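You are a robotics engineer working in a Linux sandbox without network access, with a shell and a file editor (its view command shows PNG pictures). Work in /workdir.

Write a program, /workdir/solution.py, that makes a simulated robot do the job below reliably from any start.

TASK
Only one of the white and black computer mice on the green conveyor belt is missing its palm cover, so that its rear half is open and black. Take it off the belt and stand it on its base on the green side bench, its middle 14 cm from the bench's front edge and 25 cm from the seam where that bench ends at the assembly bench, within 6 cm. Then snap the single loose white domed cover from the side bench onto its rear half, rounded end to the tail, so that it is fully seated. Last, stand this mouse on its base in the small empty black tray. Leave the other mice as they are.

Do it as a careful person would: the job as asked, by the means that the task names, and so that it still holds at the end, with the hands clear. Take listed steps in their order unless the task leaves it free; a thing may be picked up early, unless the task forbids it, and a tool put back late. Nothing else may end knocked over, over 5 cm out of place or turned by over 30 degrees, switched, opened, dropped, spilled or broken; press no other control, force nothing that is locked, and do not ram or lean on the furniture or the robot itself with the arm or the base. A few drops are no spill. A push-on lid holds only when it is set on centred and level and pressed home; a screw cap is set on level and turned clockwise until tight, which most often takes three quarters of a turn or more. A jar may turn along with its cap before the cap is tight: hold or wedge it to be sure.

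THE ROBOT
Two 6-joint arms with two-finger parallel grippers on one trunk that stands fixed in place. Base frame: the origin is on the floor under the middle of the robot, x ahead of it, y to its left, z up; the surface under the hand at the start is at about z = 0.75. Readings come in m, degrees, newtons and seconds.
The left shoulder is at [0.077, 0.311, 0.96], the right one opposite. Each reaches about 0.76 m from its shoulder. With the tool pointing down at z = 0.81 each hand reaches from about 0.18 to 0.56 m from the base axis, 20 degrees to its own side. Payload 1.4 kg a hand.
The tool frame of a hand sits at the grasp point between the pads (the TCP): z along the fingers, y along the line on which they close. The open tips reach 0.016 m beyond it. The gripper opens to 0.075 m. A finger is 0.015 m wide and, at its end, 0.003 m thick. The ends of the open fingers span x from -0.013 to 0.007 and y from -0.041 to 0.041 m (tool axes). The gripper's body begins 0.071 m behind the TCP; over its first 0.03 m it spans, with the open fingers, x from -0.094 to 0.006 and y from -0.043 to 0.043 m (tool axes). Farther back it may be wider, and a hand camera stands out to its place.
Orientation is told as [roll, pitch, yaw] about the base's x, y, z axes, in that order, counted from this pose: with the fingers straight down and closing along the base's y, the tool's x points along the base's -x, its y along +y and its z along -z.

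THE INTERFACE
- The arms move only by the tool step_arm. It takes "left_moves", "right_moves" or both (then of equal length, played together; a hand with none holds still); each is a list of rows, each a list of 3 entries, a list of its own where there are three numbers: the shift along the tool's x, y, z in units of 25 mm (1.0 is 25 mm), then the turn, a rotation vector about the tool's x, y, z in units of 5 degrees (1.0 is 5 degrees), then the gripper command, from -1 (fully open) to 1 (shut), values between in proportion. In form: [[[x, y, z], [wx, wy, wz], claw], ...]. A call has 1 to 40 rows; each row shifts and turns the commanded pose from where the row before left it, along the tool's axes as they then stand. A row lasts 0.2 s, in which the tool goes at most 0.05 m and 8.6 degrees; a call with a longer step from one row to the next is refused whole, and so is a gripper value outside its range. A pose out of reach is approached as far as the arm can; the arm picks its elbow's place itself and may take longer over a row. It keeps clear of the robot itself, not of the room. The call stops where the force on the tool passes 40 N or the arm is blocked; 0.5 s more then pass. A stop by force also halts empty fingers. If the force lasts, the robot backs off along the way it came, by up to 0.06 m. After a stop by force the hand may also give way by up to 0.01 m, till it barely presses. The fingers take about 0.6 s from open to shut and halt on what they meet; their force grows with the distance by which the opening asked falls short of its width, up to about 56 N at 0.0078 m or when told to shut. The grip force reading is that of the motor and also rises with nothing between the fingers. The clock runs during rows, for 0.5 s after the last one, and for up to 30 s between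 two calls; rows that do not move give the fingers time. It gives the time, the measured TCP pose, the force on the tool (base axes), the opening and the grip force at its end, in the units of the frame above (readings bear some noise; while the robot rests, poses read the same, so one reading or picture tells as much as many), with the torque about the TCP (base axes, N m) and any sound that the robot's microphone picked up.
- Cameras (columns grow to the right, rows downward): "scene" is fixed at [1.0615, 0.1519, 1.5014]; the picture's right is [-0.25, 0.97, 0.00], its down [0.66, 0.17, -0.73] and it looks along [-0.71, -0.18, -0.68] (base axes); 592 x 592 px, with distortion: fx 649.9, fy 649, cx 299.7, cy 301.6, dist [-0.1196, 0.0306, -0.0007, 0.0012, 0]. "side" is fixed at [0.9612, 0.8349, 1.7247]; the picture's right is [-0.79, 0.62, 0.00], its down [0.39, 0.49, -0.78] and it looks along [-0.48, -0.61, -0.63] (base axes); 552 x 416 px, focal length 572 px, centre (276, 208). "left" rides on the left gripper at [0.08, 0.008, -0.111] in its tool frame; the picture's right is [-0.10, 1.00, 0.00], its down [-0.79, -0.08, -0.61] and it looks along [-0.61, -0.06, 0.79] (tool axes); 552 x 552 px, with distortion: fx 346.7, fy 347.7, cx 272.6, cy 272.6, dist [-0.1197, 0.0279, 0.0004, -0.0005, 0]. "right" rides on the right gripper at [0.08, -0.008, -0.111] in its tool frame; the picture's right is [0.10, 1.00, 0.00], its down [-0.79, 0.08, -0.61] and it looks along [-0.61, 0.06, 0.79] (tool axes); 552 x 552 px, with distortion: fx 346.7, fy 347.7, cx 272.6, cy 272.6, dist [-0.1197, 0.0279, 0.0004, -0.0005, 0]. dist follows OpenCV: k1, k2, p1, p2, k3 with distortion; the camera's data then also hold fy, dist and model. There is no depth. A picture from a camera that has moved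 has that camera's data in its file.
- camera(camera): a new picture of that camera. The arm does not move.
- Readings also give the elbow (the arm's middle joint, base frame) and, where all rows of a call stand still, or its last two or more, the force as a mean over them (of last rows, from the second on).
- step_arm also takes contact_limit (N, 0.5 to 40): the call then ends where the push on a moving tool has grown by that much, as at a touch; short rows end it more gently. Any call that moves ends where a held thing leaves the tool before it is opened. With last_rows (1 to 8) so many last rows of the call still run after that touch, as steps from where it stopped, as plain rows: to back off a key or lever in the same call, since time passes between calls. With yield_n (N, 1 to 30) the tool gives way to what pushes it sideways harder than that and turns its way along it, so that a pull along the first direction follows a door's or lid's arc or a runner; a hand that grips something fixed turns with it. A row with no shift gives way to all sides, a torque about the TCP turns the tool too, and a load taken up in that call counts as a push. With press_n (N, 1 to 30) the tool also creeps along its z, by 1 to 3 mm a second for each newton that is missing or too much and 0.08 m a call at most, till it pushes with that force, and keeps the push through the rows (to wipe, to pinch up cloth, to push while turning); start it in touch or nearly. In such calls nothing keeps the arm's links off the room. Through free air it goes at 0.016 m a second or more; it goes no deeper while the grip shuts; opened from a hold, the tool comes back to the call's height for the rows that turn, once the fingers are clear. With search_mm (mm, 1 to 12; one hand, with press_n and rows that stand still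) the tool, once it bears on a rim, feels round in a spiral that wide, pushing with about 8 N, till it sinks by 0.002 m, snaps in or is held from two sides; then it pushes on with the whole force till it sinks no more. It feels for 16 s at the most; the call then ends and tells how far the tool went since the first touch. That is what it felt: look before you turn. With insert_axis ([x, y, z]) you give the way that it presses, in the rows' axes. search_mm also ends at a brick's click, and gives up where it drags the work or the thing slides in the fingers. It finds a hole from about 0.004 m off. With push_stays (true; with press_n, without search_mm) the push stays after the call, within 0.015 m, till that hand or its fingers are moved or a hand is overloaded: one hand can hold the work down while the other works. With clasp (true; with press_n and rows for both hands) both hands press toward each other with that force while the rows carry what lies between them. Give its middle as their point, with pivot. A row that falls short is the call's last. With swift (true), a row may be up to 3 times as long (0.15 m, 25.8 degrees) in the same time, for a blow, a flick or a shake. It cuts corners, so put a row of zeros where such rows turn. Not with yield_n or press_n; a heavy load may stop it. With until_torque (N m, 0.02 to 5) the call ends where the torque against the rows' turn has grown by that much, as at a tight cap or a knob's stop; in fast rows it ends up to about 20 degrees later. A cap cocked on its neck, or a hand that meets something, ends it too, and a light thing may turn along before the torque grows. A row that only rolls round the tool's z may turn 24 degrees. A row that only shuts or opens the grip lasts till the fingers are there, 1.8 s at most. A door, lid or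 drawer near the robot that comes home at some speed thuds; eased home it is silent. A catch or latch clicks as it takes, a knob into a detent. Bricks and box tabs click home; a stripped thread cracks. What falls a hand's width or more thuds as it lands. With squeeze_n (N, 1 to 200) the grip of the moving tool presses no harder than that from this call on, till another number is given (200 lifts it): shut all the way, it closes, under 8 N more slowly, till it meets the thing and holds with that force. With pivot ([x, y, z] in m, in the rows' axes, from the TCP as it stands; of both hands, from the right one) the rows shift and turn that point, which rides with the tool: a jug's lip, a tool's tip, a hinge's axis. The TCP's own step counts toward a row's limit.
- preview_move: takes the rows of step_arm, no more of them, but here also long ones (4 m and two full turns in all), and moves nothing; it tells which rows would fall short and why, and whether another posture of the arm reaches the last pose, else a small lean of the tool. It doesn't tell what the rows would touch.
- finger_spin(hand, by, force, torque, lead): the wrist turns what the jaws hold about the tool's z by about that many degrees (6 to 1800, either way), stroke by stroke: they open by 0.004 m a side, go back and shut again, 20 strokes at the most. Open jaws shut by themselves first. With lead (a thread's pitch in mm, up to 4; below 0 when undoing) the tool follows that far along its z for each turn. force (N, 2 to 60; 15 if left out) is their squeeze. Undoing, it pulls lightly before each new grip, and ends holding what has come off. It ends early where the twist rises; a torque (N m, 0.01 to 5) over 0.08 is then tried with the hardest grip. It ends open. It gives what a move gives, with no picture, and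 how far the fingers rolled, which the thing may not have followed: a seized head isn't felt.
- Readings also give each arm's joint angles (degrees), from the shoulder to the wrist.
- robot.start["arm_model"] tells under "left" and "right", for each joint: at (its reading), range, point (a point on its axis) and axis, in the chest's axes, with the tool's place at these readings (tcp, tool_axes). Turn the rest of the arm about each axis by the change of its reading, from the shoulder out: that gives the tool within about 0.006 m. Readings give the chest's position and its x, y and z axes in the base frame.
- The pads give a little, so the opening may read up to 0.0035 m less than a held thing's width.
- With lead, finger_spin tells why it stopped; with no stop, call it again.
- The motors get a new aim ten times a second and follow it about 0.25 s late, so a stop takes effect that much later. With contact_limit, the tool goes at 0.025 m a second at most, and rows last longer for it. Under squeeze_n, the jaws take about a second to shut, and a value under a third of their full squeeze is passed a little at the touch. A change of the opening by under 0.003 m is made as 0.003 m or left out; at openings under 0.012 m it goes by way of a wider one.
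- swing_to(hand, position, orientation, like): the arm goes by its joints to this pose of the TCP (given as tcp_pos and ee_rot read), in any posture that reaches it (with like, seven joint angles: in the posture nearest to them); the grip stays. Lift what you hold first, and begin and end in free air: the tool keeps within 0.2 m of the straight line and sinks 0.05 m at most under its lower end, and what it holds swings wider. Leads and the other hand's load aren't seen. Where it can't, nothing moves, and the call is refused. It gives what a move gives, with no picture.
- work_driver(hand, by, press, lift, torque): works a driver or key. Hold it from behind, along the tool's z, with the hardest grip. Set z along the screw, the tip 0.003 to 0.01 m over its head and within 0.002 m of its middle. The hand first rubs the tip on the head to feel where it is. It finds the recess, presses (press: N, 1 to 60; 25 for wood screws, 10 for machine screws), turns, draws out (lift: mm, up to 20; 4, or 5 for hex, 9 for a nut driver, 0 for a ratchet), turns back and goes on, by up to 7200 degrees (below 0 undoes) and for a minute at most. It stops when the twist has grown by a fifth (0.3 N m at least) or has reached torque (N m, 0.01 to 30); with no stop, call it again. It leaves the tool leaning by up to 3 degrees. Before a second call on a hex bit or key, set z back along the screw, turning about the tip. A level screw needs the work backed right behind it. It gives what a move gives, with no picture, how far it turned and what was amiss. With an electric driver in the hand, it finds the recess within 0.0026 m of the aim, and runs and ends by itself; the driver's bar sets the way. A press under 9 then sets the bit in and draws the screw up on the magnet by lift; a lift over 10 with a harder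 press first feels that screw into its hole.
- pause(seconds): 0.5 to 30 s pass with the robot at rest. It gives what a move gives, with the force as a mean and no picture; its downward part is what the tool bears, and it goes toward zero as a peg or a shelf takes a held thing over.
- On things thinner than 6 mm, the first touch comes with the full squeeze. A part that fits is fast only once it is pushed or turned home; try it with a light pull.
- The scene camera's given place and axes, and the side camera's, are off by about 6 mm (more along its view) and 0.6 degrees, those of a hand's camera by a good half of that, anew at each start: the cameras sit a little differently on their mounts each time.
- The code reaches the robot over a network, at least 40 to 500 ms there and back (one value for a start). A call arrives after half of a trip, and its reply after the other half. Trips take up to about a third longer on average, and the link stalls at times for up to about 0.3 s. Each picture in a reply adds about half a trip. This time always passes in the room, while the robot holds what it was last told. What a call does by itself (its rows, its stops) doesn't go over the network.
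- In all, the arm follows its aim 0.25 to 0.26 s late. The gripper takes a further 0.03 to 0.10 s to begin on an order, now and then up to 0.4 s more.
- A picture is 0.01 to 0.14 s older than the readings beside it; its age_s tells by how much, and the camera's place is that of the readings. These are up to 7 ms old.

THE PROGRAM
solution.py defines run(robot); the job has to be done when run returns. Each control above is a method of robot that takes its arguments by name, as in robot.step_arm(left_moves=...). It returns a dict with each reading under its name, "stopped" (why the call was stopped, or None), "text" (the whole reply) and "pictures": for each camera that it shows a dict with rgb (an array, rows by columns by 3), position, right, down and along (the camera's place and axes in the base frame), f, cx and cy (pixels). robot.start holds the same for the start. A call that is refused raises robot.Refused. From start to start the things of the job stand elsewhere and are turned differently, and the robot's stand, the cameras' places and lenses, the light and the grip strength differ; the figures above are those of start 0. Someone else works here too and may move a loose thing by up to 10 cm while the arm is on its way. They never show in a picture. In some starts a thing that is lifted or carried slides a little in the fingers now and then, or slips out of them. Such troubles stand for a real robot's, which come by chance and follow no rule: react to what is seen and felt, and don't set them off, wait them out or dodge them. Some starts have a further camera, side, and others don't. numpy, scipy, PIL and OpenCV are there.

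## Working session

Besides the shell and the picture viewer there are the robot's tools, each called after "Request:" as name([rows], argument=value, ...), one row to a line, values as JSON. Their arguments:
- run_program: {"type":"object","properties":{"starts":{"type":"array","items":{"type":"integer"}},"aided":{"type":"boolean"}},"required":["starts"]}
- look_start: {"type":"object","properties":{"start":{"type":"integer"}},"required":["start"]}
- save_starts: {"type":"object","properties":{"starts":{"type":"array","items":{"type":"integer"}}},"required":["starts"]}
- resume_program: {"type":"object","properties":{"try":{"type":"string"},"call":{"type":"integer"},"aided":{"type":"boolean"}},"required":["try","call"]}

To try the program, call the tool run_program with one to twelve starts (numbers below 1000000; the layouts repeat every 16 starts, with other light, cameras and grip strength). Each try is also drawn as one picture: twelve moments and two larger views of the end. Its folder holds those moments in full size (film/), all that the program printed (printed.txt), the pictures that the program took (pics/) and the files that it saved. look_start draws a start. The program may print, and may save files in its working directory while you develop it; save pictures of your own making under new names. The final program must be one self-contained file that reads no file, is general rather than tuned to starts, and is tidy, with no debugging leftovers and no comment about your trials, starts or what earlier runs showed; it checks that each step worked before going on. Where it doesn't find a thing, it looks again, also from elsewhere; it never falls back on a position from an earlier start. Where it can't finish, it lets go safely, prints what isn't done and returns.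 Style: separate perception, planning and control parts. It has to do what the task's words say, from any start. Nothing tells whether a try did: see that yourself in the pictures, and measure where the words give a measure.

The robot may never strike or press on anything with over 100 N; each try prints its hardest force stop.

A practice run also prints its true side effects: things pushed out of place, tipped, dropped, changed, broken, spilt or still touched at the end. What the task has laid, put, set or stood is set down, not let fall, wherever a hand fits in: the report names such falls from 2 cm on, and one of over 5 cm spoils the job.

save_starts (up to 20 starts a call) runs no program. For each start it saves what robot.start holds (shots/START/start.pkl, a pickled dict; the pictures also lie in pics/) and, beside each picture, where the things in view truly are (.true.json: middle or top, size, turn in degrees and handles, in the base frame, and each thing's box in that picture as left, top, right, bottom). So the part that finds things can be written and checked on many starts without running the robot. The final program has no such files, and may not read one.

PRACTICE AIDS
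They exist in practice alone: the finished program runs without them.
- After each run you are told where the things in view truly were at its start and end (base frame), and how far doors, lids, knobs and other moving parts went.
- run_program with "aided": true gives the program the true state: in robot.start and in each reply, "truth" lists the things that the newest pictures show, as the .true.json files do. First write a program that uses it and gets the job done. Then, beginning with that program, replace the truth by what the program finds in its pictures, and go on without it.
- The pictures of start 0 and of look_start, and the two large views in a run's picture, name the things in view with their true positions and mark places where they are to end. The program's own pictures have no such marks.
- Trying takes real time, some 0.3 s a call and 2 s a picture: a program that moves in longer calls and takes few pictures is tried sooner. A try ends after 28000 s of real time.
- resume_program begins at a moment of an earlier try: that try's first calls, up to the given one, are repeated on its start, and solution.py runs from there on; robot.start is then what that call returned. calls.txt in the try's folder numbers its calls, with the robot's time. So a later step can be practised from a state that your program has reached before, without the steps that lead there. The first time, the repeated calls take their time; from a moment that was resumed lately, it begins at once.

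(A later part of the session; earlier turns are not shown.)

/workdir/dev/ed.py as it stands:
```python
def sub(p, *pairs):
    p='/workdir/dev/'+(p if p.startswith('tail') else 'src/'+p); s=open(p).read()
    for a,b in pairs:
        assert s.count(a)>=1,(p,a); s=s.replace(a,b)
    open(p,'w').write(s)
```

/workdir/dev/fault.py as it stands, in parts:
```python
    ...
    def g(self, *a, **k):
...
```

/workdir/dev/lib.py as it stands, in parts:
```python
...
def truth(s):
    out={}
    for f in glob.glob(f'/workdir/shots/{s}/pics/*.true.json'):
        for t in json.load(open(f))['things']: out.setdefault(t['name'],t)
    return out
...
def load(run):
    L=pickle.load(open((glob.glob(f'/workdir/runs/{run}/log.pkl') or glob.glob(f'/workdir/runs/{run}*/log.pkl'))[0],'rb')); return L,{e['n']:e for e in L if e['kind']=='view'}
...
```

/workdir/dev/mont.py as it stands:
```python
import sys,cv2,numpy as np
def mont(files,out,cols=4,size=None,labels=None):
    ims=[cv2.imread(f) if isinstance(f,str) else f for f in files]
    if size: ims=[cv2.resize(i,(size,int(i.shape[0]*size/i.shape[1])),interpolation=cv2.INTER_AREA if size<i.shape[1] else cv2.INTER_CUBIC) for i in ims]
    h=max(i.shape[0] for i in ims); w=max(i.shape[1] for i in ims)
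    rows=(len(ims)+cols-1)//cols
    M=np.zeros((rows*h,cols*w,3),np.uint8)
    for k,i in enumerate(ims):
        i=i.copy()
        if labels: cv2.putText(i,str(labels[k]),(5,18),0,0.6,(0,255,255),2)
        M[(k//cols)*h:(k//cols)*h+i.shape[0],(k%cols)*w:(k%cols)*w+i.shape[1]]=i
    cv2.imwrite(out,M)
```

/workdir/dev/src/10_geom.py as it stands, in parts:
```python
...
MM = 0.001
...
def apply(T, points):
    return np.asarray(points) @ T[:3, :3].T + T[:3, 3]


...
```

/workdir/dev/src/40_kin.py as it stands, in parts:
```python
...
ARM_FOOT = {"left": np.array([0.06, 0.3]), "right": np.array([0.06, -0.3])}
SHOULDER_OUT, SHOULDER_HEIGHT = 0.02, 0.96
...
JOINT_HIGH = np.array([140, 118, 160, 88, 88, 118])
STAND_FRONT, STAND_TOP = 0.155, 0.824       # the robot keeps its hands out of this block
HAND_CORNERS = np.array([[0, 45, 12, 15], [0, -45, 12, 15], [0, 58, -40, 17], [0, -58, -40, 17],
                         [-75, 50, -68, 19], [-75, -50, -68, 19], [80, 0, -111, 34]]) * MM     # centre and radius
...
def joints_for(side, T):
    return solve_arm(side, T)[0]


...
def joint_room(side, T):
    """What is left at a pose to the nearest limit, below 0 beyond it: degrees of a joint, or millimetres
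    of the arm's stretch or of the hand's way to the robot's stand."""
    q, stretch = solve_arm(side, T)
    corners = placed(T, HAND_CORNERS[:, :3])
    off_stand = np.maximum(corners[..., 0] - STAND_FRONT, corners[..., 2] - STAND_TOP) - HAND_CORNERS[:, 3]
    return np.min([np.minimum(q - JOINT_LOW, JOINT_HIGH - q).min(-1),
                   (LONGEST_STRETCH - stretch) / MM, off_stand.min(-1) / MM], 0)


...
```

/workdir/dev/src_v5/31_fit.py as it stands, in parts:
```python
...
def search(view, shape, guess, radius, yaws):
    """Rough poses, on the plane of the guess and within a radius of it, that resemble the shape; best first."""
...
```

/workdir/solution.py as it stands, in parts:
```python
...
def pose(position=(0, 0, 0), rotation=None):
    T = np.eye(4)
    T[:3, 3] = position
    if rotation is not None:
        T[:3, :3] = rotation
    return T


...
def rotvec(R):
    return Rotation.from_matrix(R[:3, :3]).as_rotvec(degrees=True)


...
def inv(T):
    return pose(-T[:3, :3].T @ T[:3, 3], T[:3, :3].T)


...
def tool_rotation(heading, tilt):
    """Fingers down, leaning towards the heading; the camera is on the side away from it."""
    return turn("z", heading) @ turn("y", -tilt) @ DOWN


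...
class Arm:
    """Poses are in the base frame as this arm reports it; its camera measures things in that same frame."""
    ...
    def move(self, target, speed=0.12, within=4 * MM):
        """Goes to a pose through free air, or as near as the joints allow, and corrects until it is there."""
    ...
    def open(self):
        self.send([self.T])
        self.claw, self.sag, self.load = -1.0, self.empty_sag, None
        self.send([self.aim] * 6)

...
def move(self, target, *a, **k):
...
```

```bash
cd /workdir/dev; cat t35.py; cat calls.py; python t35.py 029_start2 153-157 right | cut -c1-220
```

```text
from lib import *
L,V=load(sys.argv[1]); a,b=map(int,sys.argv[2].split('-')); h=sys.argv[3] if len(sys.argv)>3 else 'left'
aim=None
for e in L:
    if e['kind']=='call' and h+'_moves' in e['kw']:
        r=e['reply']; T=tool(r,h)
        if aim is None:
            aim=tool(pickle.load(open('/workdir/shots/%s/start.pkl'%sys.argv[1].split('start')[1],'rb')),h)
        for s,w,_ in e['kw'][h+'_moves']: aim=aim@pose(np.array(s)*.025,from_rotvec(np.array(w)*5))
        if a<=e['n']<=b:
            print(e['n'],'aim',(aim[:3,3]/MM).round(),joints_for(h,aim).round(1),'%.0f'%joint_room(h,aim),'| got',(T[:3,3]/MM).round(),joints_for(h,T).round(1)[1:4],'read',np.array(r[h+'_joint angles'])[[1,3,4]],[l[:90] for l in r['text'].split('\n') if 'reach' in l or 'short' in l])
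        if r['stopped'] or 'out of reach' in r['text']: aim=T
from lib import *
L,V=load(sys.argv[1]); a,b=map(int,sys.argv[2].split('-'))
for e in L:
    if e['kind']=='call' and a<=e['n']<=b:
        h='left' if 'left_moves' in e['kw'] or e['kw'].get('camera')=='left' else 'right'; r=e['reply']
        rows=e['kw'].get(h+'_moves',[])
        print(e['n'],e['name'][:4],h[0],len(rows),rows[-1][2] if rows else '',e['kw'].get('squeeze_n',''),(np.array(r.get(h+'_tcp_pos',[0]))/MM).round(1),'gap %.1f'%(r.get(h+'_finger_gap',0)/MM),r.get(h+'_wrist_force'),[l for l in r['text'].split('\n') if 'heard' in l or 'stopped' in l])
    if e['kind']=='track' and a<=e['n']<=b and e['T'] is not None and V[e['n']].get('tool') is not None:
        G=inv(e['T'])@V[e['n']]['tool']; print('      ',e['what'],'tips',(apply(G,[0,0,.016])/MM).round(1),'rot',rotvec(G@inv(pose((0,0,0),tool_rotation(90,0)))).round(1))
153 aim [ 207. -134. 1001.] [ 46.2 -11.6 109.   74.4  -7.6 -45.7] 14 | got [ 206. -132. 1001.] [-11.  108.5  74.7] read [-10.9 108.5  74.7] []
155 aim [ 186. -279.  885.] [  6.9 -18.4 142.1  56.9   0.2  -6.7] 18 | got [ 192. -251.  910.] [-20.8 137.   61.4] read [-20.8 137.1  61.4] ['right hand out of reach, approached as far as the arm can: row 14 (row 14: the
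156 aim [ 281. -463.  947.] [-33.8  10.6 100.6  69.1  -0.5  13.9] 19 | got [ 194. -256.  909.] [-20.  137.   61.2] read [-20.1 137.   61.2] ['right hand out of reach, approached as far as the arm can: row 2 (row 2: the a
157 aim [ 282. -463.  947.] [-33.8  10.6 100.6  69.1  -0.4  13.9] 19 | got [ 283. -461.  944.] [ 10.8 100.9  68.8] read [ 10.8 100.9  68.8] []
```

```bash
cd /workdir/dev; cat exp5.py | head -40; cat lib.py | head -40
```

```text
def _run0(robot):
    job = Job(robot); job.survey()
    while not job.on_bench: job.stand_on_bench()
    try:
        while not job.covered: job.bring_cover()
    except Trouble: pass
    job.recover(); side = job.working; job.use(None); print('MOUSE', SPY.n)
    LOG.append(dict(kind='mouse', T=job.mouse.T, bench=job.bench, n=SPY.n, side=side))
    for name in ('scene', 'side'):
        if name in robot.start['pictures']: _logview(View(robot.camera(camera=name)['pictures'][name]), name)
    arm = job.use(side)
    for h in (90, 0, 180, -90):
        arm.look_at(job.mouse.T @ pose((0, .03, 0)), yaw_of(job.mouse.T) + h, 0.24)
    hand = hand_for_seat(job.mouse.T, side)
    arm.travel(pose(0.07 * UP) @ job.mouse.T @ SEAT @ hand[1]); arm.look()
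import glob,pickle,json,sys,time
for f in sorted(glob.glob('/workdir/dev/src/[0-8]*.py')): exec(compile(open(f).read(),f,'exec'))
from mont import mont
np.set_printoptions(precision=2,suppress=True,linewidth=200)
def draw(view,shape,T,z=3,crop=110,im=None):
    c=view.pixels(apply(T,np.concatenate([p.points[[0,-1]] for p in shape.values()])).mean(0)*0+apply(T,[0,0,.015]))
    o=np.clip(c.astype(int)-crop,0,view.size-2*crop)
    if im is None:
        im=(255*(view.rgb[o[1]:o[1]+2*crop,o[0]:o[0]+2*crop,::-1]/255)**.7).astype(np.uint8); im=cv2.resize(im,None,fx=z,fy=z,interpolation=cv2.INTER_CUBIC)
    for r in find_edges(view,shape,T,3):
        for p,s in zip((view.pixels(apply(T,r['points']))-o+.5)*z-.5,r['strength']): cv2.circle(im,(int(round(p[0])),int(round(p[1]))),1,(0,0,255) if s>0 else (255,0,255),-1)
    return im
def truth(s):
    out={}
    for f in glob.glob(f'/workdir/shots/{s}/pics/*.true.json'):
        for t in json.load(open(f))['things']: out.setdefault(t['name'],t)
    return out
def tool(r,h='left'): return pose(r[h+'_tcp_pos'],turn('xyz',r[h+'_ee_rot'])@DOWN)
def six(T): return np.r_[T[:3, 3] / MM, rotvec(T)].round(1)
def jac(side,q):
    T=tool_at(side,q); J=[]
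    for e in np.eye(6):
        U=tool_at(side,q+.01*e); J.append(np.r_[(U[:3,3]-T[:3,3]),np.radians(rotvec(U@inv(T)))]/np.radians(.01))
    return np.array(J).T
def toview(e):
    v=View(dict(rgb=cv2.imdecode(e['rgb'],1),right=e['T'][:3,0],down=e['T'][:3,1],along=e['T'][:3,2],position=e['T'][:3,3],f=e['focal'][0],fy=e['focal'][1],cx=e['centre'][0],cy=e['centre'][1],dist=e['dist']))
    v.hidden=np.unpackbits(e['hidden'])[:v.hidden.size].reshape(v.hidden.shape); v.tool=e.get('tool'); v.n=e['n']; v.gap=e.get('gap'); v.mount=e.get('mount'); return v
def load(run):
    L=pickle.load(open((glob.glob(f'/workdir/runs/{run}/log.pkl') or glob.glob(f'/workdir/runs/{run}*/log.pkl'))[0],'rb')); return L,{e['n']:e for e in L if e['kind']=='view'}
def overlay(L,V,n,crop=None,z=1,marks=True):
    v=toview(V[n]); im=(255*(v.rgb[...,::-1]/255)**.75).astype(np.uint8).copy()
    x0,y0,x1,y1=crop or (0,0,*v.size); im=cv2.resize(im[y0:y1,x0:x1],None,fx=z,fy=z,interpolation=cv2.INTER_CUBIC)
    if marks:
        cs,_=cv2.findContours(cv2.resize(v.hidden[y0:y1,x0:x1],None,fx=z,fy=z),cv2.RETR_LIST,cv2.CHAIN_APPROX_SIMPLE); cv2.drawContours(im,cs,-1,(255,0,0),1)
        F=[e for e in L if e['kind']=='fit' and e['n']==n]; y=36
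        for sh in sorted({e['shape'] for e in F}):
            f=max([e for e in F if e['shape']==sh],key=lambda e:e['support']*min(e['count'],60))
            h=[e for e in L if e['kind'] in ('track','find') and e['n']==n and SHAPES[e['what']] is globals()[sh]]
            if h: v.hidden=np.unpackbits(h[0]['hidden'])[:v.hidden.size].reshape(v.hidden.shape)
            for r in find_edges(v,globals()[sh],f['T'],2,4):
```

```bash
cd /workdir/dev; cat > exp6.py <<'E'


def run(robot):
    import re, pickle
    arm = Arm(robot, "right"); out = []
    arm.move(pose((0.32, -0.3, 0.9), tool_rotation(0, 0)))
    for heading in (0, 30, 60, -30, -60):
      for tilt in (0, 20):
        for z in (0.80, 0.87, 0.93, 1.0):
            for y in (-0.15, -0.22, -0.3, -0.38):
                R = tool_rotation(heading, tilt)
                aims = [pose((0.33, y, z), R)] + [pose((x, y, z), R) for x in np.arange(0.32, 0.12, -0.006)]
                rows, last = [], arm.aim
                for aim in aims:
                    step, last = inv(last) @ aim, aim
                    rows.append([(step[:3, 3] / 0.025).tolist(), (rotvec(step) / 5).tolist(), -1.0])
                try: r = robot.preview_move(right_moves=rows)
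                except robot.Refused as e: print('refused', e); continue
                out.append((heading, tilt, z, y, aims, r['text']))
    pickle.dump(out, open('pre.pkl', 'wb')); print(out[5][-1])
E
cat src/[0-6]*.py exp6.py > ../solution.py
```

```text
(no output)
```

Request:
run_program(starts=[2])

```text
start 2: the program ran to its end; ended at 48 s after 161 calls; force stops 0; side effects: none; picture: runs/030_start2/film.png
truly, at the start (base frame, m): loose-covered mouse middle [0.607, 0.21, 0.772], turned 120.0 degrees; side bench top [0.34, 0.13, 0.75], turned -90.0 degrees; black tray top [0.272, -0.299, 0.754], turned 167.0 degrees; white palm cover middle [0.34, -0.02, 0.762], turned -90.0 degrees; bag of light guides middle [0.355, 0.55, 0.798], turned -90.0 degrees; black parts tray middle [0.272, -0.299, 0.76], turned 167.0 degrees; frosted light guide middle [0.515, -0.165, 0.757], turned -81.0 degrees; frosted light guide middle [0.53, -0.188, 0.759], turned 0.0 degrees; frosted light guide middle [0.543, -0.175, 0.752], turned -157.0 degrees; frosted light guide middle [0.545, -0.189, 0.758], turned -134.0 degrees; frosted light guide middle [0.548, -0.201, 0.76], turned -110.0 degrees; left mouse button middle [0.558, 0.026, 0.78], turned to -0.0 degrees (shut 0.0, open 1.0); frosted light guide middle [0.555, -0.214, 0.77], turned -180.0 degrees; yellow thumb button middle [0.568, 0.01, 0.775], slid to -0.0 (shut 0.0, open 0.001); scroll wheel middle [0.555, 0.046, 0.777], turned to -0.0 degrees (shut 0.0, open 360.0); frosted light guide middle [0.556, -0.218, 0.761], turned -111.0 degrees
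truly, at the end (base frame, m): loose-covered mouse middle [0.607, 0.21, 0.772], turned 120.0 degrees; side bench top [0.34, 0.13, 0.75], turned -90.0 degrees; black tray top [0.272, -0.299, 0.754], turned 167.0 degrees; black parts tray middle [0.272, -0.299, 0.76], turned 167.0 degrees; bag of light guides middle [0.355, 0.55, 0.798], turned -90.0 degrees; frosted light guide middle [0.53, -0.188, 0.759], turned 0.0 degrees; frosted light guide middle [0.515, -0.165, 0.757], turned -81.0 degrees; frosted light guide middle [0.555, -0.214, 0.77], turned -180.0 degrees; frosted light guide middle [0.548, -0.201, 0.76], turned -110.0 degrees; frosted light guide middle [0.556, -0.218, 0.761], turned -111.0 degrees; frosted light guide middle [0.545, -0.189, 0.758], turned -134.0 degrees; frosted light guide middle [0.562, -0.224, 0.754], turned -131.0 degrees; frosted light guide middle [0.57, -0.225, 0.762], turned -8.0 degrees; frosted light guide middle [0.543, -0.175, 0.752], turned -157.0 degrees; frosted light guide middle [0.57, -0.202, 0.767], turned 52.0 degrees; white palm cover middle [0.34, -0.02, 0.762], turned -90.0 degrees
truly, parts that move: left mouse button turns from 0 (shut) to 1 (open) degrees: -0 at the start, -0 to -0 on the way, -0 at the end; yellow thumb button slides from 0 (shut) to 1 (open) mm: -0 at the start, -0 to -0 on the way, -0 at the end; scroll wheel turns from 0 (shut) to 360 (open) degrees: -0 at the start, -0 to -0 on the way, -0 at the end
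right hand would fall short: row 28, 29, 30, 31, 32, 33, 34, 35 (row 28: the arm would meet the robot's body; short by 0.007 m and 0.0 degrees; no clear posture reaches the last pose from here)
```

```bash
cd /workdir/dev; cat > t36.py <<'E'
from lib import *
import re
out=pickle.load(open('/workdir/runs/030_start2/pre.pkl','rb'))
for heading,tilt,z,y,aims,text in out:
    m=re.search(r'row (\d+): ([^;)]*)',text)
    if not m: continue
    k=int(m[1])-1; why=m[2]
    if 'body' not in why: continue
    T=aims[k]; r=joint_room('right',T); cam=apply(T,[.08,0,-.111]); 
    if r>0: print(heading,tilt,z,y,'x %.0f room %.0f'%(T[0,3]/MM,r),'q',joints_for('right',T).round(0),'cam',((cam-[.06,-.3,.96])/MM).round(0),'d %.0f'%(np.hypot(*(cam-[.06,-.3,.96])[:2])/MM), re.search('short by [\d.]+',text)[0][9:])
E
python t36.py
```

```text
0 0 0.8 -0.3 x 212 room 10 q [  0.   1. 150.  29.  -0.   0.] cam [ 72.   0. -49.] d 72 0.005
0 0 0.87 -0.15 x 164 room 19 q [ 45.  -8. 138.  50.  -0. -45.] cam [ 24. 150.  21.] d 152 0.006
0 0 0.87 -0.22 x 164 room 14 q [ 28. -18. 146.  53.  -0. -28.] cam [24. 80. 21.] d 84 0.007
0 0 0.87 -0.3 x 218 room 21 q [  0. -10. 139.  50.  -0.   0.] cam [78.  0. 21.] d 78 0.006
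0 0 0.87 -0.38 x 164 room 14 q [-28. -18. 146.  53.  -0.  28.] cam [ 24. -80.  21.] d 84 0.007
0 0 0.93 -0.22 x 122 room 15 q [ 37. -32. 139.  73.  -0. -37.] cam [-18.  80.  81.] d 82 0.007
0 0 0.93 -0.3 x 176 room 18 q [  0. -25. 135.  70.  -0.   0.] cam [36.  0. 81.] d 36 0.004
0 0 0.93 -0.38 x 122 room 15 q [-37. -32. 139.  73.  -0.  37.] cam [-18. -80.  81.] d 82 0.009
0 20 0.8 -0.22 x 230 room 1 q [ 27. -10. 159.  13.  -9. -26.] cam [ 57.  80. -83.] d 98 0.003
0 20 0.87 -0.15 x 158 room 14 q [ 61. -21. 146.  45. -17. -60.] cam [-15. 150. -13.] d 151 0.007
0 20 0.87 -0.22 x 218 room 10 q [ 29. -26. 150.  39. -10. -28.] cam [ 45.  80. -13.] d 92 0.003
0 20 0.87 -0.3 x 260 room 13 q [  0. -21. 147.  34.  -0.   0.] cam [ 87.   0. -13.] d 87 0.006
0 20 0.87 -0.38 x 158 room 5 q [-44. -40. 155.  51.  14.  42.] cam [-15. -80. -13.] d 81 0.006
0 20 0.93 -0.22 x 134 room 17 q [ 54. -45. 143.  70. -16. -52.] cam [-39.  80.  47.] d 89 0.004
0 20 0.93 -0.3 x 236 room 22 q [  0. -31. 138.  53.  -0.   0.] cam [63.  0. 47.] d 63 0.005
0 20 0.93 -0.38 x 134 room 17 q [-54. -45. 143.  70.  16.  52.] cam [-39. -80.  47.] d 89 0.008
30 0 0.87 -0.15 x 182 room 19 q [ 47.  -2. 133.  49.  -0. -17.] cam [ 53. 110.  21.] d 122 0.008
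30 0 0.87 -0.22 x 200 room 19 q [ 30.  -9. 139.  50.  -0.   0.] cam [71. 40. 21.] d 81 0.003
30 0 0.87 -0.3 x 182 room 13 q [  8. -20. 147.  53.  -0.  22.] cam [ 53. -40.  21.] d 66 0.008
30 0 0.87 -0.38 x 182 room 15 q [-20. -18. 145.  53.  -0.  50.] cam [  53. -120.   21.] d 131 0.008
30 0 0.93 -0.22 x 140 room 18 q [ 41. -26. 136.  70.  -0. -11.] cam [11. 40. 81.] d 41 0.003
30 0 0.93 -0.3 x 140 room 13 q [ 11. -35. 140.  75.  -0.  19.] cam [ 11. -40.  81.] d 41 0.008
30 0 0.93 -0.38 x 146 room 16 q [-25. -31. 138.  72.  -0.  55.] cam [  17. -120.   81.] d 121 0.005
30 20 0.87 -0.15 x 182 room 13 q [ 53. -22. 147.  36.  -8. -21.] cam [ 24.  93. -13.] d 96 0.007
30 20 0.87 -0.22 x 242 room 13 q [ 23. -21. 147.  34.   2.   6.] cam [ 84.  23. -13.] d 87 0.003
30 20 0.87 -0.3 x 188 room 4 q [ -4. -41. 156.  49.  11.  32.] cam [ 30. -57. -13.] d 64 0.005
30 20 0.87 -0.38 x 182 room 9 q [-39. -30. 151.  52.  19.  68.] cam [  24. -137.  -13.] d 139 0.004
30 20 0.93 -0.22 x 218 room 22 q [ 27. -31. 138.  53.   1.   3.] cam [60. 23. 47.] d 64 0.005
30 20 0.93 -0.3 x 158 room 16 q [ -5. -51. 144.  70.  11.  34.] cam [  0. -57.  47.] d 57 0.003
30 20 0.93 -0.38 x 158 room 16 q [-46. -36. 140.  72.  19.  75.] cam [   0. -137.   47.] d 137 0.006
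60 0 0.87 -0.15 x 194 room 19 q [ 50.  -0. 131.  49.  -0.  10.] cam [94. 81. 21.] d 124 0.008
60 0 0.87 -0.22 x 194 room 19 q [ 37. -11. 141.  51.  -0.  23.] cam [94. 11. 21.] d 95 0.008
60 0 0.87 -0.3 x 194 room 13 q [ 14. -20. 147.  54.  -0.  46.] cam [ 94. -69.  21.] d 117 0.008
60 0 0.87 -0.38 x 194 room 13 q [-15. -20. 147.  53.  -0.  75.] cam [  94. -149.   21.] d 176 0.008
60 0 0.93 -0.22 x 134 room 18 q [ 51. -27. 136.  70.  -0.   9.] cam [34. 11. 81.] d 36 0.004
60 0 0.93 -0.3 x 170 room 16 q [ 16. -31. 138.  72.  -0.  44.] cam [ 70. -69.  81.] d 98 0.006
60 0 0.93 -0.38 x 152 room 13 q [-20. -35. 140.  75.  -0.  80.] cam [  52. -149.   81.] d 158 0.003
60 20 0.87 -0.15 x 194 room 13 q [ 47. -20. 147.  34.   4.  12.] cam [ 77.  52. -13.] d 93 0.006
60 20 0.87 -0.22 x 194 room 8 q [ 28. -32. 152.  43.  11.  31.] cam [ 77. -18. -13.] d 79 0.006
60 20 0.87 -0.3 x 194 room 7 q [ -6. -34. 153.  53.  18.  65.] cam [ 77. -98. -13.] d 125 0.006
60 20 0.87 -0.38 x 194 room 14 q [-37. -21. 146.  57.  20.  97.] cam [  77. -178.  -13.] d 194 0.006
60 20 0.93 -0.15 x 158 room 22 q [ 57. -30. 138.  52.   1.   3.] cam [41. 52. 47.] d 67 0.003
60 20 0.93 -0.22 x 158 room 17 q [ 36. -44. 143.  63.   8.  22.] cam [ 41. -18.  47.] d 45 0.003
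60 20 0.93 -0.3 x 182 room 18 q [ -7. -39. 141.  70.  18.  65.] cam [ 65. -98.  47.] d 118 0.006
60 20 0.93 -0.38 x 146 room 7 q [-50. -32. 138.  81.  19. 111.] cam [  29. -178.   47.] d 180 0.008
-30 0 0.87 -0.15 x 182 room 19 q [ 39.  -9. 139.  50.  -0. -69.] cam [ 53. 190.  21.] d 197 0.008
-30 0 0.87 -0.22 x 182 room 15 q [ 20. -18. 145.  53.  -0. -50.] cam [ 53. 120.  21.] d 131 0.008
-30 0 0.87 -0.3 x 194 room 15 q [ -7. -17. 145.  52.  -0. -23.] cam [65. 40. 21.] d 76 0.005
-30 0 0.87 -0.38 x 200 room 19 q [-30.  -9. 139.  50.  -0.  -0.] cam [ 71. -40.  21.] d 81 0.003
-30 0 0.93 -0.22 x 146 room 16 q [ 25. -31. 138.  72.  -0. -55.] cam [ 17. 120.  81.] d 121 0.006
-30 0 0.93 -0.3 x 140 room 13 q [-11. -35. 140.  75.  -0. -19.] cam [11. 40. 81.] d 41 0.006
-30 20 0.87 -0.15 x 182 room 19 q [ 55. -13. 141.  51. -20. -85.] cam [ 24. 207. -13.] d 208 0.004
-30 20 0.87 -0.22 x 182 room 9 q [ 39. -30. 151.  52. -19. -68.] cam [ 24. 137. -13.] d 139 0.004
-30 20 0.87 -0.3 x 218 room 8 q [  3. -32. 152.  43. -11. -31.] cam [ 60.  57. -13.] d 82 0.006
-30 20 0.87 -0.38 x 242 room 13 q [-23. -21. 147.  34.  -2.  -6.] cam [ 84. -23. -13.] d 87 0.007
-30 20 0.93 -0.22 x 158 room 16 q [ 46. -36. 140.  72. -19. -75.] cam [  0. 137.  47.] d 137 0.004
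-30 20 0.93 -0.3 x 152 room 16 q [  6. -52. 144.  71. -11. -34.] cam [-6. 57. 47.] d 57 0.006
-30 20 0.93 -0.38 x 218 room 22 q [-27. -31. 138.  53.  -1.  -3.] cam [ 60. -23.  47.] d 64 0.004
-60 0 0.87 -0.15 x 194 room 19 q [ 36. -12. 141.  51.  -0. -96.] cam [ 94. 219.  21.] d 239 0.008
-60 0 0.87 -0.22 x 194 room 13 q [ 15. -20. 147.  53.  -0. -75.] cam [ 94. 149.  21.] d 176 0.008
-60 0 0.87 -0.3 x 194 room 13 q [-14. -20. 147.  54.  -0. -46.] cam [94. 69. 21.] d 117 0.008
-60 0 0.87 -0.38 x 194 room 19 q [-37. -11. 141.  51.  -0. -23.] cam [ 94. -11.  21.] d 95 0.008
-60 0 0.93 -0.22 x 152 room 13 q [ 20. -35. 140.  75.  -0. -80.] cam [ 52. 149.  81.] d 158 0.004
-60 0 0.93 -0.3 x 170 room 16 q [-16. -31. 138.  72.  -0. -44.] cam [70. 69. 81.] d 98 0.005
-60 0 0.93 -0.38 x 140 room 18 q [-49. -26. 136.  70.  -0. -11.] cam [ 40. -11.  81.] d 41 0.003
-60 20 0.87 -0.15 x 194 room 4 q [  52.   -7.  136.   59.  -18. -114.] cam [ 77. 248. -13.] d 260 0.006
-60 20 0.87 -0.22 x 194 room 14 q [ 37. -21. 146.  57. -20. -97.] cam [ 77. 178. -13.] d 194 0.006
-60 20 0.87 -0.3 x 194 room 7 q [  6. -34. 153.  53. -18. -65.] cam [ 77.  98. -13.] d 125 0.006
-60 20 0.87 -0.38 x 194 room 8 q [-28. -32. 152.  43. -11. -31.] cam [ 77.  18. -13.] d 79 0.006
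-60 20 0.93 -0.22 x 146 room 7 q [  50.  -32.  138.   81.  -19. -111.] cam [ 29. 178.  47.] d 180 0.006
-60 20 0.93 -0.3 x 182 room 18 q [  7. -39. 141.  70. -18. -65.] cam [65. 98. 47.] d 118 0.004
-60 20 0.93 -0.38 x 170 room 18 q [-33. -41. 142.  61.  -9. -26.] cam [53. 18. 47.] d 56 0.006/workdir/dev/t36.py:10: SyntaxWarning: invalid escape sequence '\d'
  if r>0: print(heading,tilt,z,y,'x %.0f room %.0f'%(T[0,3]/MM,r),'q',joints_for('right',T).round(0),'cam',((cam-[.06,-.3,.96])/MM).round(0),'d %.0f'%(np.hypot(*(cam-[.06,-.3,.96])[:2])/MM), re.search('short by [\d.]+',text)[0][9:])
```

```bash
cd /workdir/dev; cat ed.py; python - <<'E'
from ed import sub
sub('src/40_kin.py',
("STAND_FRONT, STAND_TOP = 0.155, 0.824       # the robot keeps its hands out of this block\n",
 "STAND_FRONT, STAND_TOP = 0.155, 0.885       # the robot keeps its hands out of this block\nSHOULDER_RADIUS = 0.056                     # and out of this ball\n"),
("""    of the arm's stretch or of the hand's way to the robot's stand.\"\"\"""","""    of the arm's stretch or of the hand's way to the robot's body.\"\"\""""),
("""    off_stand = np.maximum(corners[..., 0] - STAND_FRONT, corners[..., 2] - STAND_TOP) - HAND_CORNERS[:, 3]
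""","""    off_stand = np.maximum(corners[..., 0] - STAND_FRONT, corners[..., 2] - STAND_TOP)
    off_shoulder = np.linalg.norm(corners - [*ARM_FOOT[side], SHOULDER_HEIGHT], axis=-1) - SHOULDER_RADIUS
    off_body = np.minimum(off_stand, off_shoulder) - HAND_CORNERS[:, 3]
"""),("off_stand.min(-1) / MM","off_body.min(-1) / MM"))
E
cat > t36.py <<'E'
from lib import *
import re
out=pickle.load(open('/workdir/runs/030_start2/pre.pkl','rb')); R=[]
for heading,tilt,z,y,aims,text in out:
    m=re.search(r'row (\d+): ([^;)]*)',text)
    if not m:
        r=joint_room('right',aims[-1])
        if r<-8: print('free',heading,tilt,z,y,'%.0f'%r)
        continue
    k=int(m[1])-1; why=m[2]
    if 'body' not in why: continue
    T=aims[k]; r=joint_room('right',T); cam=apply(T,[.08,0,-.111]); R.append(r)
    if r>2 or r<-15: print(heading,tilt,z,y,'x %.0f room %.0f'%(T[0,3]/MM,r),'q',joints_for('right',T).round(0),'cam',((cam-[.06,-.3,.96])/MM).round(0))
print(np.percentile(R,[0,10,50,90,100]))
E
python t36.py
```

```text
def sub(p, *pairs):
    p='/workdir/dev/'+(p if p.startswith('tail') else 'src/'+p); s=open(p).read()
    for a,b in pairs:
        assert s.count(a)>=1,(p,a); s=s.replace(a,b)
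    open(p,'w').write(s)
0 0 0.8 -0.3 x 212 room 10 q [  0.   1. 150.  29.  -0.   0.] cam [ 72.   0. -49.]
0 0 0.87 -0.15 x 164 room 19 q [ 45.  -8. 138.  50.  -0. -45.] cam [ 24. 150.  21.]
0 0 0.87 -0.22 x 164 room 14 q [ 28. -18. 146.  53.  -0. -28.] cam [24. 80. 21.]
0 0 0.87 -0.3 x 218 room 21 q [  0. -10. 139.  50.  -0.   0.] cam [78.  0. 21.]
0 0 0.87 -0.38 x 164 room 14 q [-28. -18. 146.  53.  -0.  28.] cam [ 24. -80.  21.]
0 0 0.93 -0.22 x 122 room 15 q [ 37. -32. 139.  73.  -0. -37.] cam [-18.  80.  81.]
0 0 0.93 -0.3 x 176 room 18 q [  0. -25. 135.  70.  -0.   0.] cam [36.  0. 81.]
0 0 0.93 -0.38 x 122 room 15 q [-37. -32. 139.  73.  -0.  37.] cam [-18. -80.  81.]
0 20 0.87 -0.15 x 158 room 14 q [ 61. -21. 146.  45. -17. -60.] cam [-15. 150. -13.]
0 20 0.87 -0.22 x 218 room 10 q [ 29. -26. 150.  39. -10. -28.] cam [ 45.  80. -13.]
0 20 0.87 -0.3 x 260 room 13 q [  0. -21. 147.  34.  -0.   0.] cam [ 87.   0. -13.]
0 20 0.87 -0.38 x 158 room 5 q [-44. -40. 155.  51.  14.  42.] cam [-15. -80. -13.]
0 20 0.93 -0.22 x 134 room 17 q [ 54. -45. 143.  70. -16. -52.] cam [-39.  80.  47.]
0 20 0.93 -0.3 x 236 room 22 q [  0. -31. 138.  53.  -0.   0.] cam [63.  0. 47.]
0 20 0.93 -0.38 x 134 room 17 q [-54. -45. 143.  70.  16.  52.] cam [-39. -80.  47.]
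30 0 0.87 -0.15 x 182 room 19 q [ 47.  -2. 133.  49.  -0. -17.] cam [ 53. 110.  21.]
30 0 0.87 -0.22 x 200 room 19 q [ 30.  -9. 139.  50.  -0.   0.] cam [71. 40. 21.]
30 0 0.87 -0.3 x 182 room 13 q [  8. -20. 147.  53.  -0.  22.] cam [ 53. -40.  21.]
30 0 0.87 -0.38 x 182 room 15 q [-20. -18. 145.  53.  -0.  50.] cam [  53. -120.   21.]
30 0 0.93 -0.22 x 140 room 18 q [ 41. -26. 136.  70.  -0. -11.] cam [11. 40. 81.]
30 0 0.93 -0.3 x 140 room 13 q [ 11. -35. 140.  75.  -0.  19.] cam [ 11. -40.  81.]
30 0 0.93 -0.38 x 146 room 16 q [-25. -31. 138.  72.  -0.  55.] cam [  17. -120.   81.]
30 20 0.87 -0.15 x 182 room 13 q [ 53. -22. 147.  36.  -8. -21.] cam [ 24.  93. -13.]
30 20 0.87 -0.22 x 242 room 13 q [ 23. -21. 147.  34.   2.   6.] cam [ 84.  23. -13.]
30 20 0.87 -0.3 x 188 room 4 q [ -4. -41. 156.  49.  11.  32.] cam [ 30. -57. -13.]
30 20 0.87 -0.38 x 182 room 9 q [-39. -30. 151.  52.  19.  68.] cam [  24. -137.  -13.]
30 20 0.93 -0.22 x 218 room 22 q [ 27. -31. 138.  53.   1.   3.] cam [60. 23. 47.]
30 20 0.93 -0.3 x 158 room 16 q [ -5. -51. 144.  70.  11.  34.] cam [  0. -57.  47.]
30 20 0.93 -0.38 x 158 room 16 q [-46. -36. 140.  72.  19.  75.] cam [   0. -137.   47.]
60 0 0.87 -0.15 x 194 room 19 q [ 50.  -0. 131.  49.  -0.  10.] cam [94. 81. 21.]
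60 0 0.87 -0.22 x 194 room 19 q [ 37. -11. 141.  51.  -0.  23.] cam [94. 11. 21.]
60 0 0.87 -0.3 x 194 room 13 q [ 14. -20. 147.  54.  -0.  46.] cam [ 94. -69.  21.]
60 0 0.87 -0.38 x 194 room 13 q [-15. -20. 147.  53.  -0.  75.] cam [  94. -149.   21.]
60 0 0.93 -0.22 x 134 room 18 q [ 51. -27. 136.  70.  -0.   9.] cam [34. 11. 81.]
60 0 0.93 -0.3 x 170 room 16 q [ 16. -31. 138.  72.  -0.  44.] cam [ 70. -69.  81.]
60 0 0.93 -0.38 x 152 room 13 q [-20. -35. 140.  75.  -0.  80.] cam [  52. -149.   81.]
60 20 0.87 -0.15 x 194 room 13 q [ 47. -20. 147.  34.   4.  12.] cam [ 77.  52. -13.]
60 20 0.87 -0.22 x 194 room 8 q [ 28. -32. 152.  43.  11.  31.] cam [ 77. -18. -13.]
60 20 0.87 -0.3 x 194 room 7 q [ -6. -34. 153.  53.  18.  65.] cam [ 77. -98. -13.]
60 20 0.87 -0.38 x 194 room 14 q [-37. -21. 146.  57.  20.  97.] cam [  77. -178.  -13.]
60 20 0.93 -0.15 x 158 room 22 q [ 57. -30. 138.  52.   1.   3.] cam [41. 52. 47.]
60 20 0.93 -0.22 x 158 room 17 q [ 36. -44. 143.  63.   8.  22.] cam [ 41. -18.  47.]
60 20 0.93 -0.3 x 182 room 18 q [ -7. -39. 141.  70.  18.  65.] cam [ 65. -98.  47.]
60 20 0.93 -0.38 x 146 room 7 q [-50. -32. 138.  81.  19. 111.] cam [  29. -178.   47.]
-30 0 0.87 -0.15 x 182 room 19 q [ 39.  -9. 139.  50.  -0. -69.] cam [ 53. 190.  21.]
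-30 0 0.87 -0.22 x 182 room 15 q [ 20. -18. 145.  53.  -0. -50.] cam [ 53. 120.  21.]
-30 0 0.87 -0.3 x 194 room 15 q [ -7. -17. 145.  52.  -0. -23.] cam [65. 40. 21.]
-30 0 0.87 -0.38 x 200 room 19 q [-30.  -9. 139.  50.  -0.  -0.] cam [ 71. -40.  21.]
-30 0 0.93 -0.22 x 146 room 16 q [ 25. -31. 138.  72.  -0. -55.] cam [ 17. 120.  81.]
-30 0 0.93 -0.3 x 140 room 13 q [-11. -35. 140.  75.  -0. -19.] cam [11. 40. 81.]
-30 20 0.87 -0.15 x 182 room 19 q [ 55. -13. 141.  51. -20. -85.] cam [ 24. 207. -13.]
-30 20 0.87 -0.22 x 182 room 9 q [ 39. -30. 151.  52. -19. -68.] cam [ 24. 137. -13.]
-30 20 0.87 -0.3 x 218 room 8 q [  3. -32. 152.  43. -11. -31.] cam [ 60.  57. -13.]
-30 20 0.87 -0.38 x 242 room 13 q [-23. -21. 147.  34.  -2.  -6.] cam [ 84. -23. -13.]
-30 20 0.93 -0.22 x 158 room 16 q [ 46. -36. 140.  72. -19. -75.] cam [  0. 137.  47.]
-30 20 0.93 -0.3 x 152 room 16 q [  6. -52. 144.  71. -11. -34.] cam [-6. 57. 47.]
-30 20 0.93 -0.38 x 218 room 22 q [-27. -31. 138.  53.  -1.  -3.] cam [ 60. -23.  47.]
-60 0 0.87 -0.15 x 194 room 19 q [ 36. -12. 141.  51.  -0. -96.] cam [ 94. 219.  21.]
-60 0 0.87 -0.22 x 194 room 13 q [ 15. -20. 147.  53.  -0. -75.] cam [ 94. 149.  21.]
-60 0 0.87 -0.3 x 194 room 13 q [-14. -20. 147.  54.  -0. -46.] cam [94. 69. 21.]
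-60 0 0.87 -0.38 x 194 room 19 q [-37. -11. 141.  51.  -0. -23.] cam [ 94. -11.  21.]
-60 0 0.93 -0.22 x 152 room 13 q [ 20. -35. 140.  75.  -0. -80.] cam [ 52. 149.  81.]
-60 0 0.93 -0.3 x 170 room 16 q [-16. -31. 138.  72.  -0. -44.] cam [70. 69. 81.]
-60 0 0.93 -0.38 x 140 room 18 q [-49. -26. 136.  70.  -0. -11.] cam [ 40. -11.  81.]
-60 20 0.87 -0.15 x 194 room 4 q [  52.   -7.  136.   59.  -18. -114.] cam [ 77. 248. -13.]
-60 20 0.87 -0.22 x 194 room 14 q [ 37. -21. 146.  57. -20. -97.] cam [ 77. 178. -13.]
-60 20 0.87 -0.3 x 194 room 7 q [  6. -34. 153.  53. -18. -65.] cam [ 77.  98. -13.]
-60 20 0.87 -0.38 x 194 room 8 q [-28. -32. 152.  43. -11. -31.] cam [ 77.  18. -13.]
-60 20 0.93 -0.22 x 146 room 7 q [  50.  -32.  138.   81.  -19. -111.] cam [ 29. 178.  47.]
-60 20 0.93 -0.3 x 182 room 18 q [  7. -39. 141.  70. -18. -65.] cam [65. 98. 47.]
-60 20 0.93 -0.38 x 170 room 18 q [-33. -41. 142.  61.  -9. -26.] cam [53. 18. 47.]
[-6.   -3.41 12.88 19.   22.06]Traceback (most recent call last):
  File "<stdin>", line 2, in <module>
  File "/workdir/dev/ed.py", line 2, in sub
    p='/workdir/dev/'+(p if p.startswith('tail') else 'src/'+p); s=open(p).read()
                                                                   ~~~~^^^
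FileNotFoundError: [Errno 2] No such file or directory: '/workdir/dev/src/src/40_kin.py'
```

```bash
cd /workdir/dev; python - <<'E'
from ed import sub
sub('40_kin.py',
("STAND_FRONT, STAND_TOP = 0.155, 0.824       # the robot keeps its hands out of this block\n",
 "STAND_FRONT, STAND_TOP = 0.155, 0.885       # the robot keeps its hands out of this block\nSHOULDER_RADIUS = 0.056                     # and out of this ball\n"),
("""    of the arm's stretch or of the hand's way to the robot's stand.\"\"\"""","""    of the arm's stretch or of the hand's way to the robot's body.\"\"\""""),
("""    off_stand = np.maximum(corners[..., 0] - STAND_FRONT, corners[..., 2] - STAND_TOP) - HAND_CORNERS[:, 3]
""","""    off_stand = np.maximum(corners[..., 0] - STAND_FRONT, corners[..., 2] - STAND_TOP)
    off_shoulder = np.linalg.norm(corners - [*ARM_FOOT[side], SHOULDER_HEIGHT], axis=-1) - SHOULDER_RADIUS
    off_body = np.minimum(off_stand, off_shoulder) - HAND_CORNERS[:, 3]
"""),("off_stand.min(-1) / MM","off_body.min(-1) / MM"))
E
python t36.py | tail -22
```

```text
30 20 0.8 -0.15 x 212 room -42 q [ 46.  -4. 154.  11.  -5. -15.] cam [ 54.  93. -83.]
30 20 0.8 -0.22 x 218 room -42 q [ 27. -14. 162.  12.   1.   3.] cam [ 60.  23. -83.]
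30 20 0.8 -0.3 x 212 room -42 q [ -3. -21. 165.  19.  11.  32.] cam [ 54. -57. -83.]
30 20 0.8 -0.38 x 212 room -42 q [-32. -11. 159.  23.  18.  61.] cam [  54. -137.  -83.]
30 20 0.87 -0.3 x 188 room -25 q [ -4. -41. 156.  49.  11.  32.] cam [ 30. -57. -13.]
30 20 0.93 -0.3 x 158 room -16 q [ -5. -51. 144.  70.  11.  34.] cam [  0. -57.  47.]
60 20 0.8 -0.15 x 224 room -22 q [ 41.  -2. 152.  11.   6.  18.] cam [107.  52. -83.]
60 20 0.8 -0.22 x 224 room -22 q [ 23. -11. 159.  16.  12.  35.] cam [107. -18. -83.]
60 20 0.8 -0.3 x 224 room -22 q [ -5. -13. 160.  24.  18.  64.] cam [107. -98. -83.]
60 20 0.8 -0.38 x 224 room -22 q [-31.  -3. 152.  32.  20.  91.] cam [ 107. -178.  -83.]
60 20 0.93 -0.22 x 158 room -25 q [ 36. -44. 143.  63.   8.  22.] cam [ 41. -18.  47.]
-30 20 0.8 -0.15 x 212 room -42 q [ 49.   1. 147.  27. -20. -78.] cam [ 54. 207. -83.]
-30 20 0.8 -0.22 x 212 room -42 q [ 32. -11. 159.  23. -18. -61.] cam [ 54. 137. -83.]
-30 20 0.8 -0.3 x 224 room -42 q [  3. -17. 163.  17. -11. -31.] cam [ 66.  57. -83.]
-30 20 0.8 -0.38 x 224 room -42 q [-26. -13. 161.  12.  -1.  -4.] cam [ 66. -23. -83.]
-30 20 0.93 -0.3 x 152 room -16 q [  6. -52. 144.  71. -11. -34.] cam [-6. 57. 47.]
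-60 20 0.8 -0.15 x 224 room -22 q [  46.    7.  141.   38.  -19. -107.] cam [107. 248. -83.]
-60 20 0.8 -0.22 x 224 room -22 q [ 31.  -3. 152.  32. -20. -91.] cam [107. 178. -83.]
-60 20 0.8 -0.3 x 224 room -22 q [  5. -13. 160.  24. -18. -64.] cam [107.  98. -83.]
-60 20 0.8 -0.38 x 224 room -22 q [-23. -11. 159.  16. -12. -35.] cam [107.  18. -83.]
-60 20 0.93 -0.38 x 170 room -17 q [-33. -41. 142.  61.  -9. -26.] cam [53. 18. 47.]
[-42.06 -42.06  -8.91  -3.4    2.64]
```

```bash
cd /workdir/dev; cat > exp7.py <<'E'


def run(robot):
    import re
    arm = Arm(robot, "right")
    arm.move(pose((0.32, -0.3, 0.9), tool_rotation(0, 0)))
    for tilt, xs in ((0, (0.13, 0.15, 0.17, 0.2)), (30, (0.22, 0.24, 0.26, 0.28, 0.3, 0.32)), (45, (0.24, 0.26, 0.28, 0.3, 0.32, 0.34))):
        for x in xs:
            for y in (-0.05,):
                R = tool_rotation(0, tilt)
                aims = [pose((0.33, y, 0.95), R)] + [pose((x, y, z), R) for z in np.arange(0.93, 0.75, -0.005)]
                rows, last = [], arm.aim
                for aim in aims:
                    step, last = inv(last) @ aim, aim
                    rows.append([(step[:3, 3] / 0.025).tolist(), (rotvec(step) / 5).tolist(), -1.0])
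                text = robot.preview_move(right_moves=rows)['text']
                m = re.search(r'row (\d+): ([^;)]*); short by ([\d.]+)', text)
                if m: T = aims[int(m[1]) - 1]; print(tilt, x, 'z %.3f' % T[2, 3], 'cam', apply(T, [.08, 0, -.111]).round(3), m[2][-12:], m[3])
                else: print(tilt, x, 'free')
E
cat src/[0-6]*.py exp7.py > ../solution.py
```

```text
(no output)
```

Request:
run_program(starts=[2])

```text
start 2: the program ran to its end; ended at 8 s after 17 calls; force stops 0; side effects: none; picture: runs/031_start2/film.png
truly, at the start (base frame, m): loose-covered mouse middle [0.607, 0.21, 0.772], turned 120.0 degrees; side bench top [0.34, 0.13, 0.75], turned -90.0 degrees; black tray top [0.272, -0.299, 0.754], turned 167.0 degrees; white palm cover middle [0.34, -0.02, 0.762], turned -90.0 degrees; bag of light guides middle [0.355, 0.55, 0.798], turned -90.0 degrees; black parts tray middle [0.272, -0.299, 0.76], turned 167.0 degrees; frosted light guide middle [0.515, -0.165, 0.757], turned -81.0 degrees; frosted light guide middle [0.53, -0.188, 0.759], turned 0.0 degrees; frosted light guide middle [0.543, -0.175, 0.752], turned -157.0 degrees; frosted light guide middle [0.545, -0.189, 0.758], turned -134.0 degrees; frosted light guide middle [0.548, -0.201, 0.76], turned -110.0 degrees; left mouse button middle [0.558, 0.026, 0.78], turned to -0.0 degrees (shut 0.0, open 1.0); frosted light guide middle [0.555, -0.214, 0.77], turned -180.0 degrees; yellow thumb button middle [0.568, 0.01, 0.775], slid to -0.0 (shut 0.0, open 0.001); scroll wheel middle [0.555, 0.046, 0.777], turned to -0.0 degrees (shut 0.0, open 360.0); frosted light guide middle [0.556, -0.218, 0.761], turned -111.0 degrees
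truly, at the end (base frame, m): loose-covered mouse middle [0.607, 0.21, 0.772], turned 120.0 degrees; side bench top [0.34, 0.13, 0.75], turned -90.0 degrees; black tray top [0.272, -0.299, 0.754], turned 167.0 degrees; black parts tray middle [0.272, -0.299, 0.76], turned 167.0 degrees; bag of light guides middle [0.355, 0.55, 0.798], turned -90.0 degrees; frosted light guide middle [0.53, -0.188, 0.759], turned 0.0 degrees; frosted light guide middle [0.515, -0.165, 0.757], turned -81.0 degrees; frosted light guide middle [0.555, -0.214, 0.77], turned -180.0 degrees; frosted light guide middle [0.548, -0.201, 0.76], turned -110.0 degrees; frosted light guide middle [0.556, -0.218, 0.761], turned -111.0 degrees; frosted light guide middle [0.545, -0.189, 0.758], turned -134.0 degrees; frosted light guide middle [0.562, -0.224, 0.754], turned -131.0 degrees; frosted light guide middle [0.57, -0.225, 0.762], turned -8.0 degrees; frosted light guide middle [0.543, -0.175, 0.752], turned -157.0 degrees; frosted light guide middle [0.57, -0.202, 0.767], turned 52.0 degrees; white palm cover middle [0.34, -0.02, 0.762], turned -90.0 degrees
truly, parts that move: left mouse button turns from 0 (shut) to 1 (open) degrees: -0 at the start, -0 to -0 on the way, -0 at the end; yellow thumb button slides from 0 (shut) to 1 (open) mm: -0 at the start, -0 to -0 on the way, -0 at the end; scroll wheel turns from 0 (shut) to 360 (open) degrees: -0 at the start, -0 to -0 on the way, -0 at the end
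0 0.13 z 0.870 cam [ 0.05  -0.05   0.981] robot's body 0.006
0 0.15 z 0.870 cam [ 0.07  -0.05   0.981] robot's body 0.006
0 0.17 z 0.870 cam [ 0.09  -0.05   0.981] robot's body 0.005
0 0.2 z 0.750 cam [ 0.12  -0.05   0.861] robot's body 0.004
30 0.22 z 0.805 cam [ 0.095 -0.05   0.861] robot's body 0.007
30 0.24 z 0.805 cam [ 0.115 -0.05   0.861] robot's body 0.008
30 0.26 z 0.805 cam [ 0.135 -0.05   0.861] robot's body 0.008
30 0.28 z 0.805 cam [ 0.155 -0.05   0.861] robot's body 0.008
30 0.3 z 0.805 cam [ 0.175 -0.05   0.861] robot's body 0.004
30 0.32 free
45 0.24 z 0.840 cam [ 0.105 -0.05   0.862] robot's body 0.007
45 0.26 z 0.840 cam [ 0.125 -0.05   0.862] robot's body 0.007
45 0.28 z 0.840 cam [ 0.145 -0.05   0.862] robot's body 0.007
45 0.3 z 0.840 cam [ 0.165 -0.05   0.862] robot's body 0.007
45 0.32 z 0.840 cam [ 0.185 -0.05   0.862] robot's body 0.004
45 0.34 free
```

```bash
cd /workdir/dev; python - <<'E'
from ed import sub
sub('40_kin.py',("0.155, 0.885 ","0.155, 0.832 "),("[[0, 45, 12, 15], [0, -45, 12, 15],","[[0, 45, 28, 15], [0, -45, 28, 15],"))
E
python t36.py | tail -8; cat t22.py | head -30
```

```text
0 20 0.87 -0.22 x 218 room 3 q [ 29. -26. 150.  39. -10. -28.] cam [ 45.  80. -13.]
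30 0 0.87 -0.3 x 182 room -21 q [  8. -20. 147.  53.  -0.  22.] cam [ 53. -40.  21.]
30 20 0.87 -0.3 x 188 room -25 q [ -4. -41. 156.  49.  11.  32.] cam [ 30. -57. -13.]
30 20 0.93 -0.3 x 158 room -16 q [ -5. -51. 144.  70.  11.  34.] cam [  0. -57.  47.]
60 20 0.93 -0.22 x 158 room -25 q [ 36. -44. 143.  63.   8.  22.] cam [ 41. -18.  47.]
-30 20 0.93 -0.3 x 152 room -16 q [  6. -52. 144.  71. -11. -34.] cam [-6. 57. 47.]
-60 20 0.93 -0.38 x 170 room -17 q [-33. -41. 142.  61.  -9. -26.] cam [53. 18. 47.]
[-24.86  -9.44  -5.    -0.95   2.64]
from t8 import *
mode=sys.argv[1]; rng=np.random.default_rng(int(sys.argv[3]) if len(sys.argv)>3 else 1); n=bad=rel=0
for rep in range(int(sys.argv[2])):
  for s in range(16):
    W=world(s); bench,mouse,cover,tray,others=W; tag=''
    if mode!='n':
        t={'m':mouse,'c':cover,'t':tray}[mode[rep%len(mode)]]; T0=t.T
        for _ in range(100):
            a=rng.uniform(0,6.28); t.T=flat_pose(*(T0[:2,3]+rng.uniform(.04,.1)*np.array([np.cos(a),np.sin(a)])),.75,yaw_of(T0)+rng.uniform(-20,20))
            P=apply(t.T,footprint(t.kind)); x=apply(inv(bench),P)
            if clearance(P[None],0,[o for o in [mouse,cover,tray]+others if o is not t])[0]>.015 and x[:,0].min()>0.005 and (t is mouse or x[:,0].max()<.29) and (t is not mouse or x[:,0].min()>.3): break
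        tag='%s (%d %d h%d)'%(t.kind,*t.T[:2,3]/MM,wrap(yaw_of(t.T)+90))
    o=whole(*W,rng); n+=1; rel+=any('RELAY' in x for x in o)
    if 'NONE' in o: bad+=1; print(s,tag,'step',len(o))
print(mode,n,'bad',bad,'relay',rel)
```

```bash
cd /workdir/dev; cat > t37.py <<'E'
from lib import *
for s in range(16):
    t=truth(s); g=lambda n:np.array(t[n].get('middle') or t[n].get('top'))
    b=g('side bench top'); 
    ms=[]
    for f in glob.glob(f'/workdir/shots/{s}/pics/*scene.true.json'):
        ms=[(np.array(x['middle'])-b+[.14,.24,0])[:2].round(2).tolist() for x in json.load(open(f))['things'] if x['name'].endswith('mouse')]
    print(s,b[:2],*[(g(n)-b+[.14,.24,0])[:2] for n in ('white palm cover','black tray top')],ms)
E
python t37.py
```

```text
Traceback (most recent call last):
  File "/workdir/dev/t37.py", line 4, in <module>
    b=g('side bench top');
  File "/workdir/dev/t37.py", line 3, in <lambda>
    t=truth(s); g=lambda n:np.array(t[n].get('middle') or t[n].get('top'))
                                    ~^^^
KeyError: 'side bench top'
```

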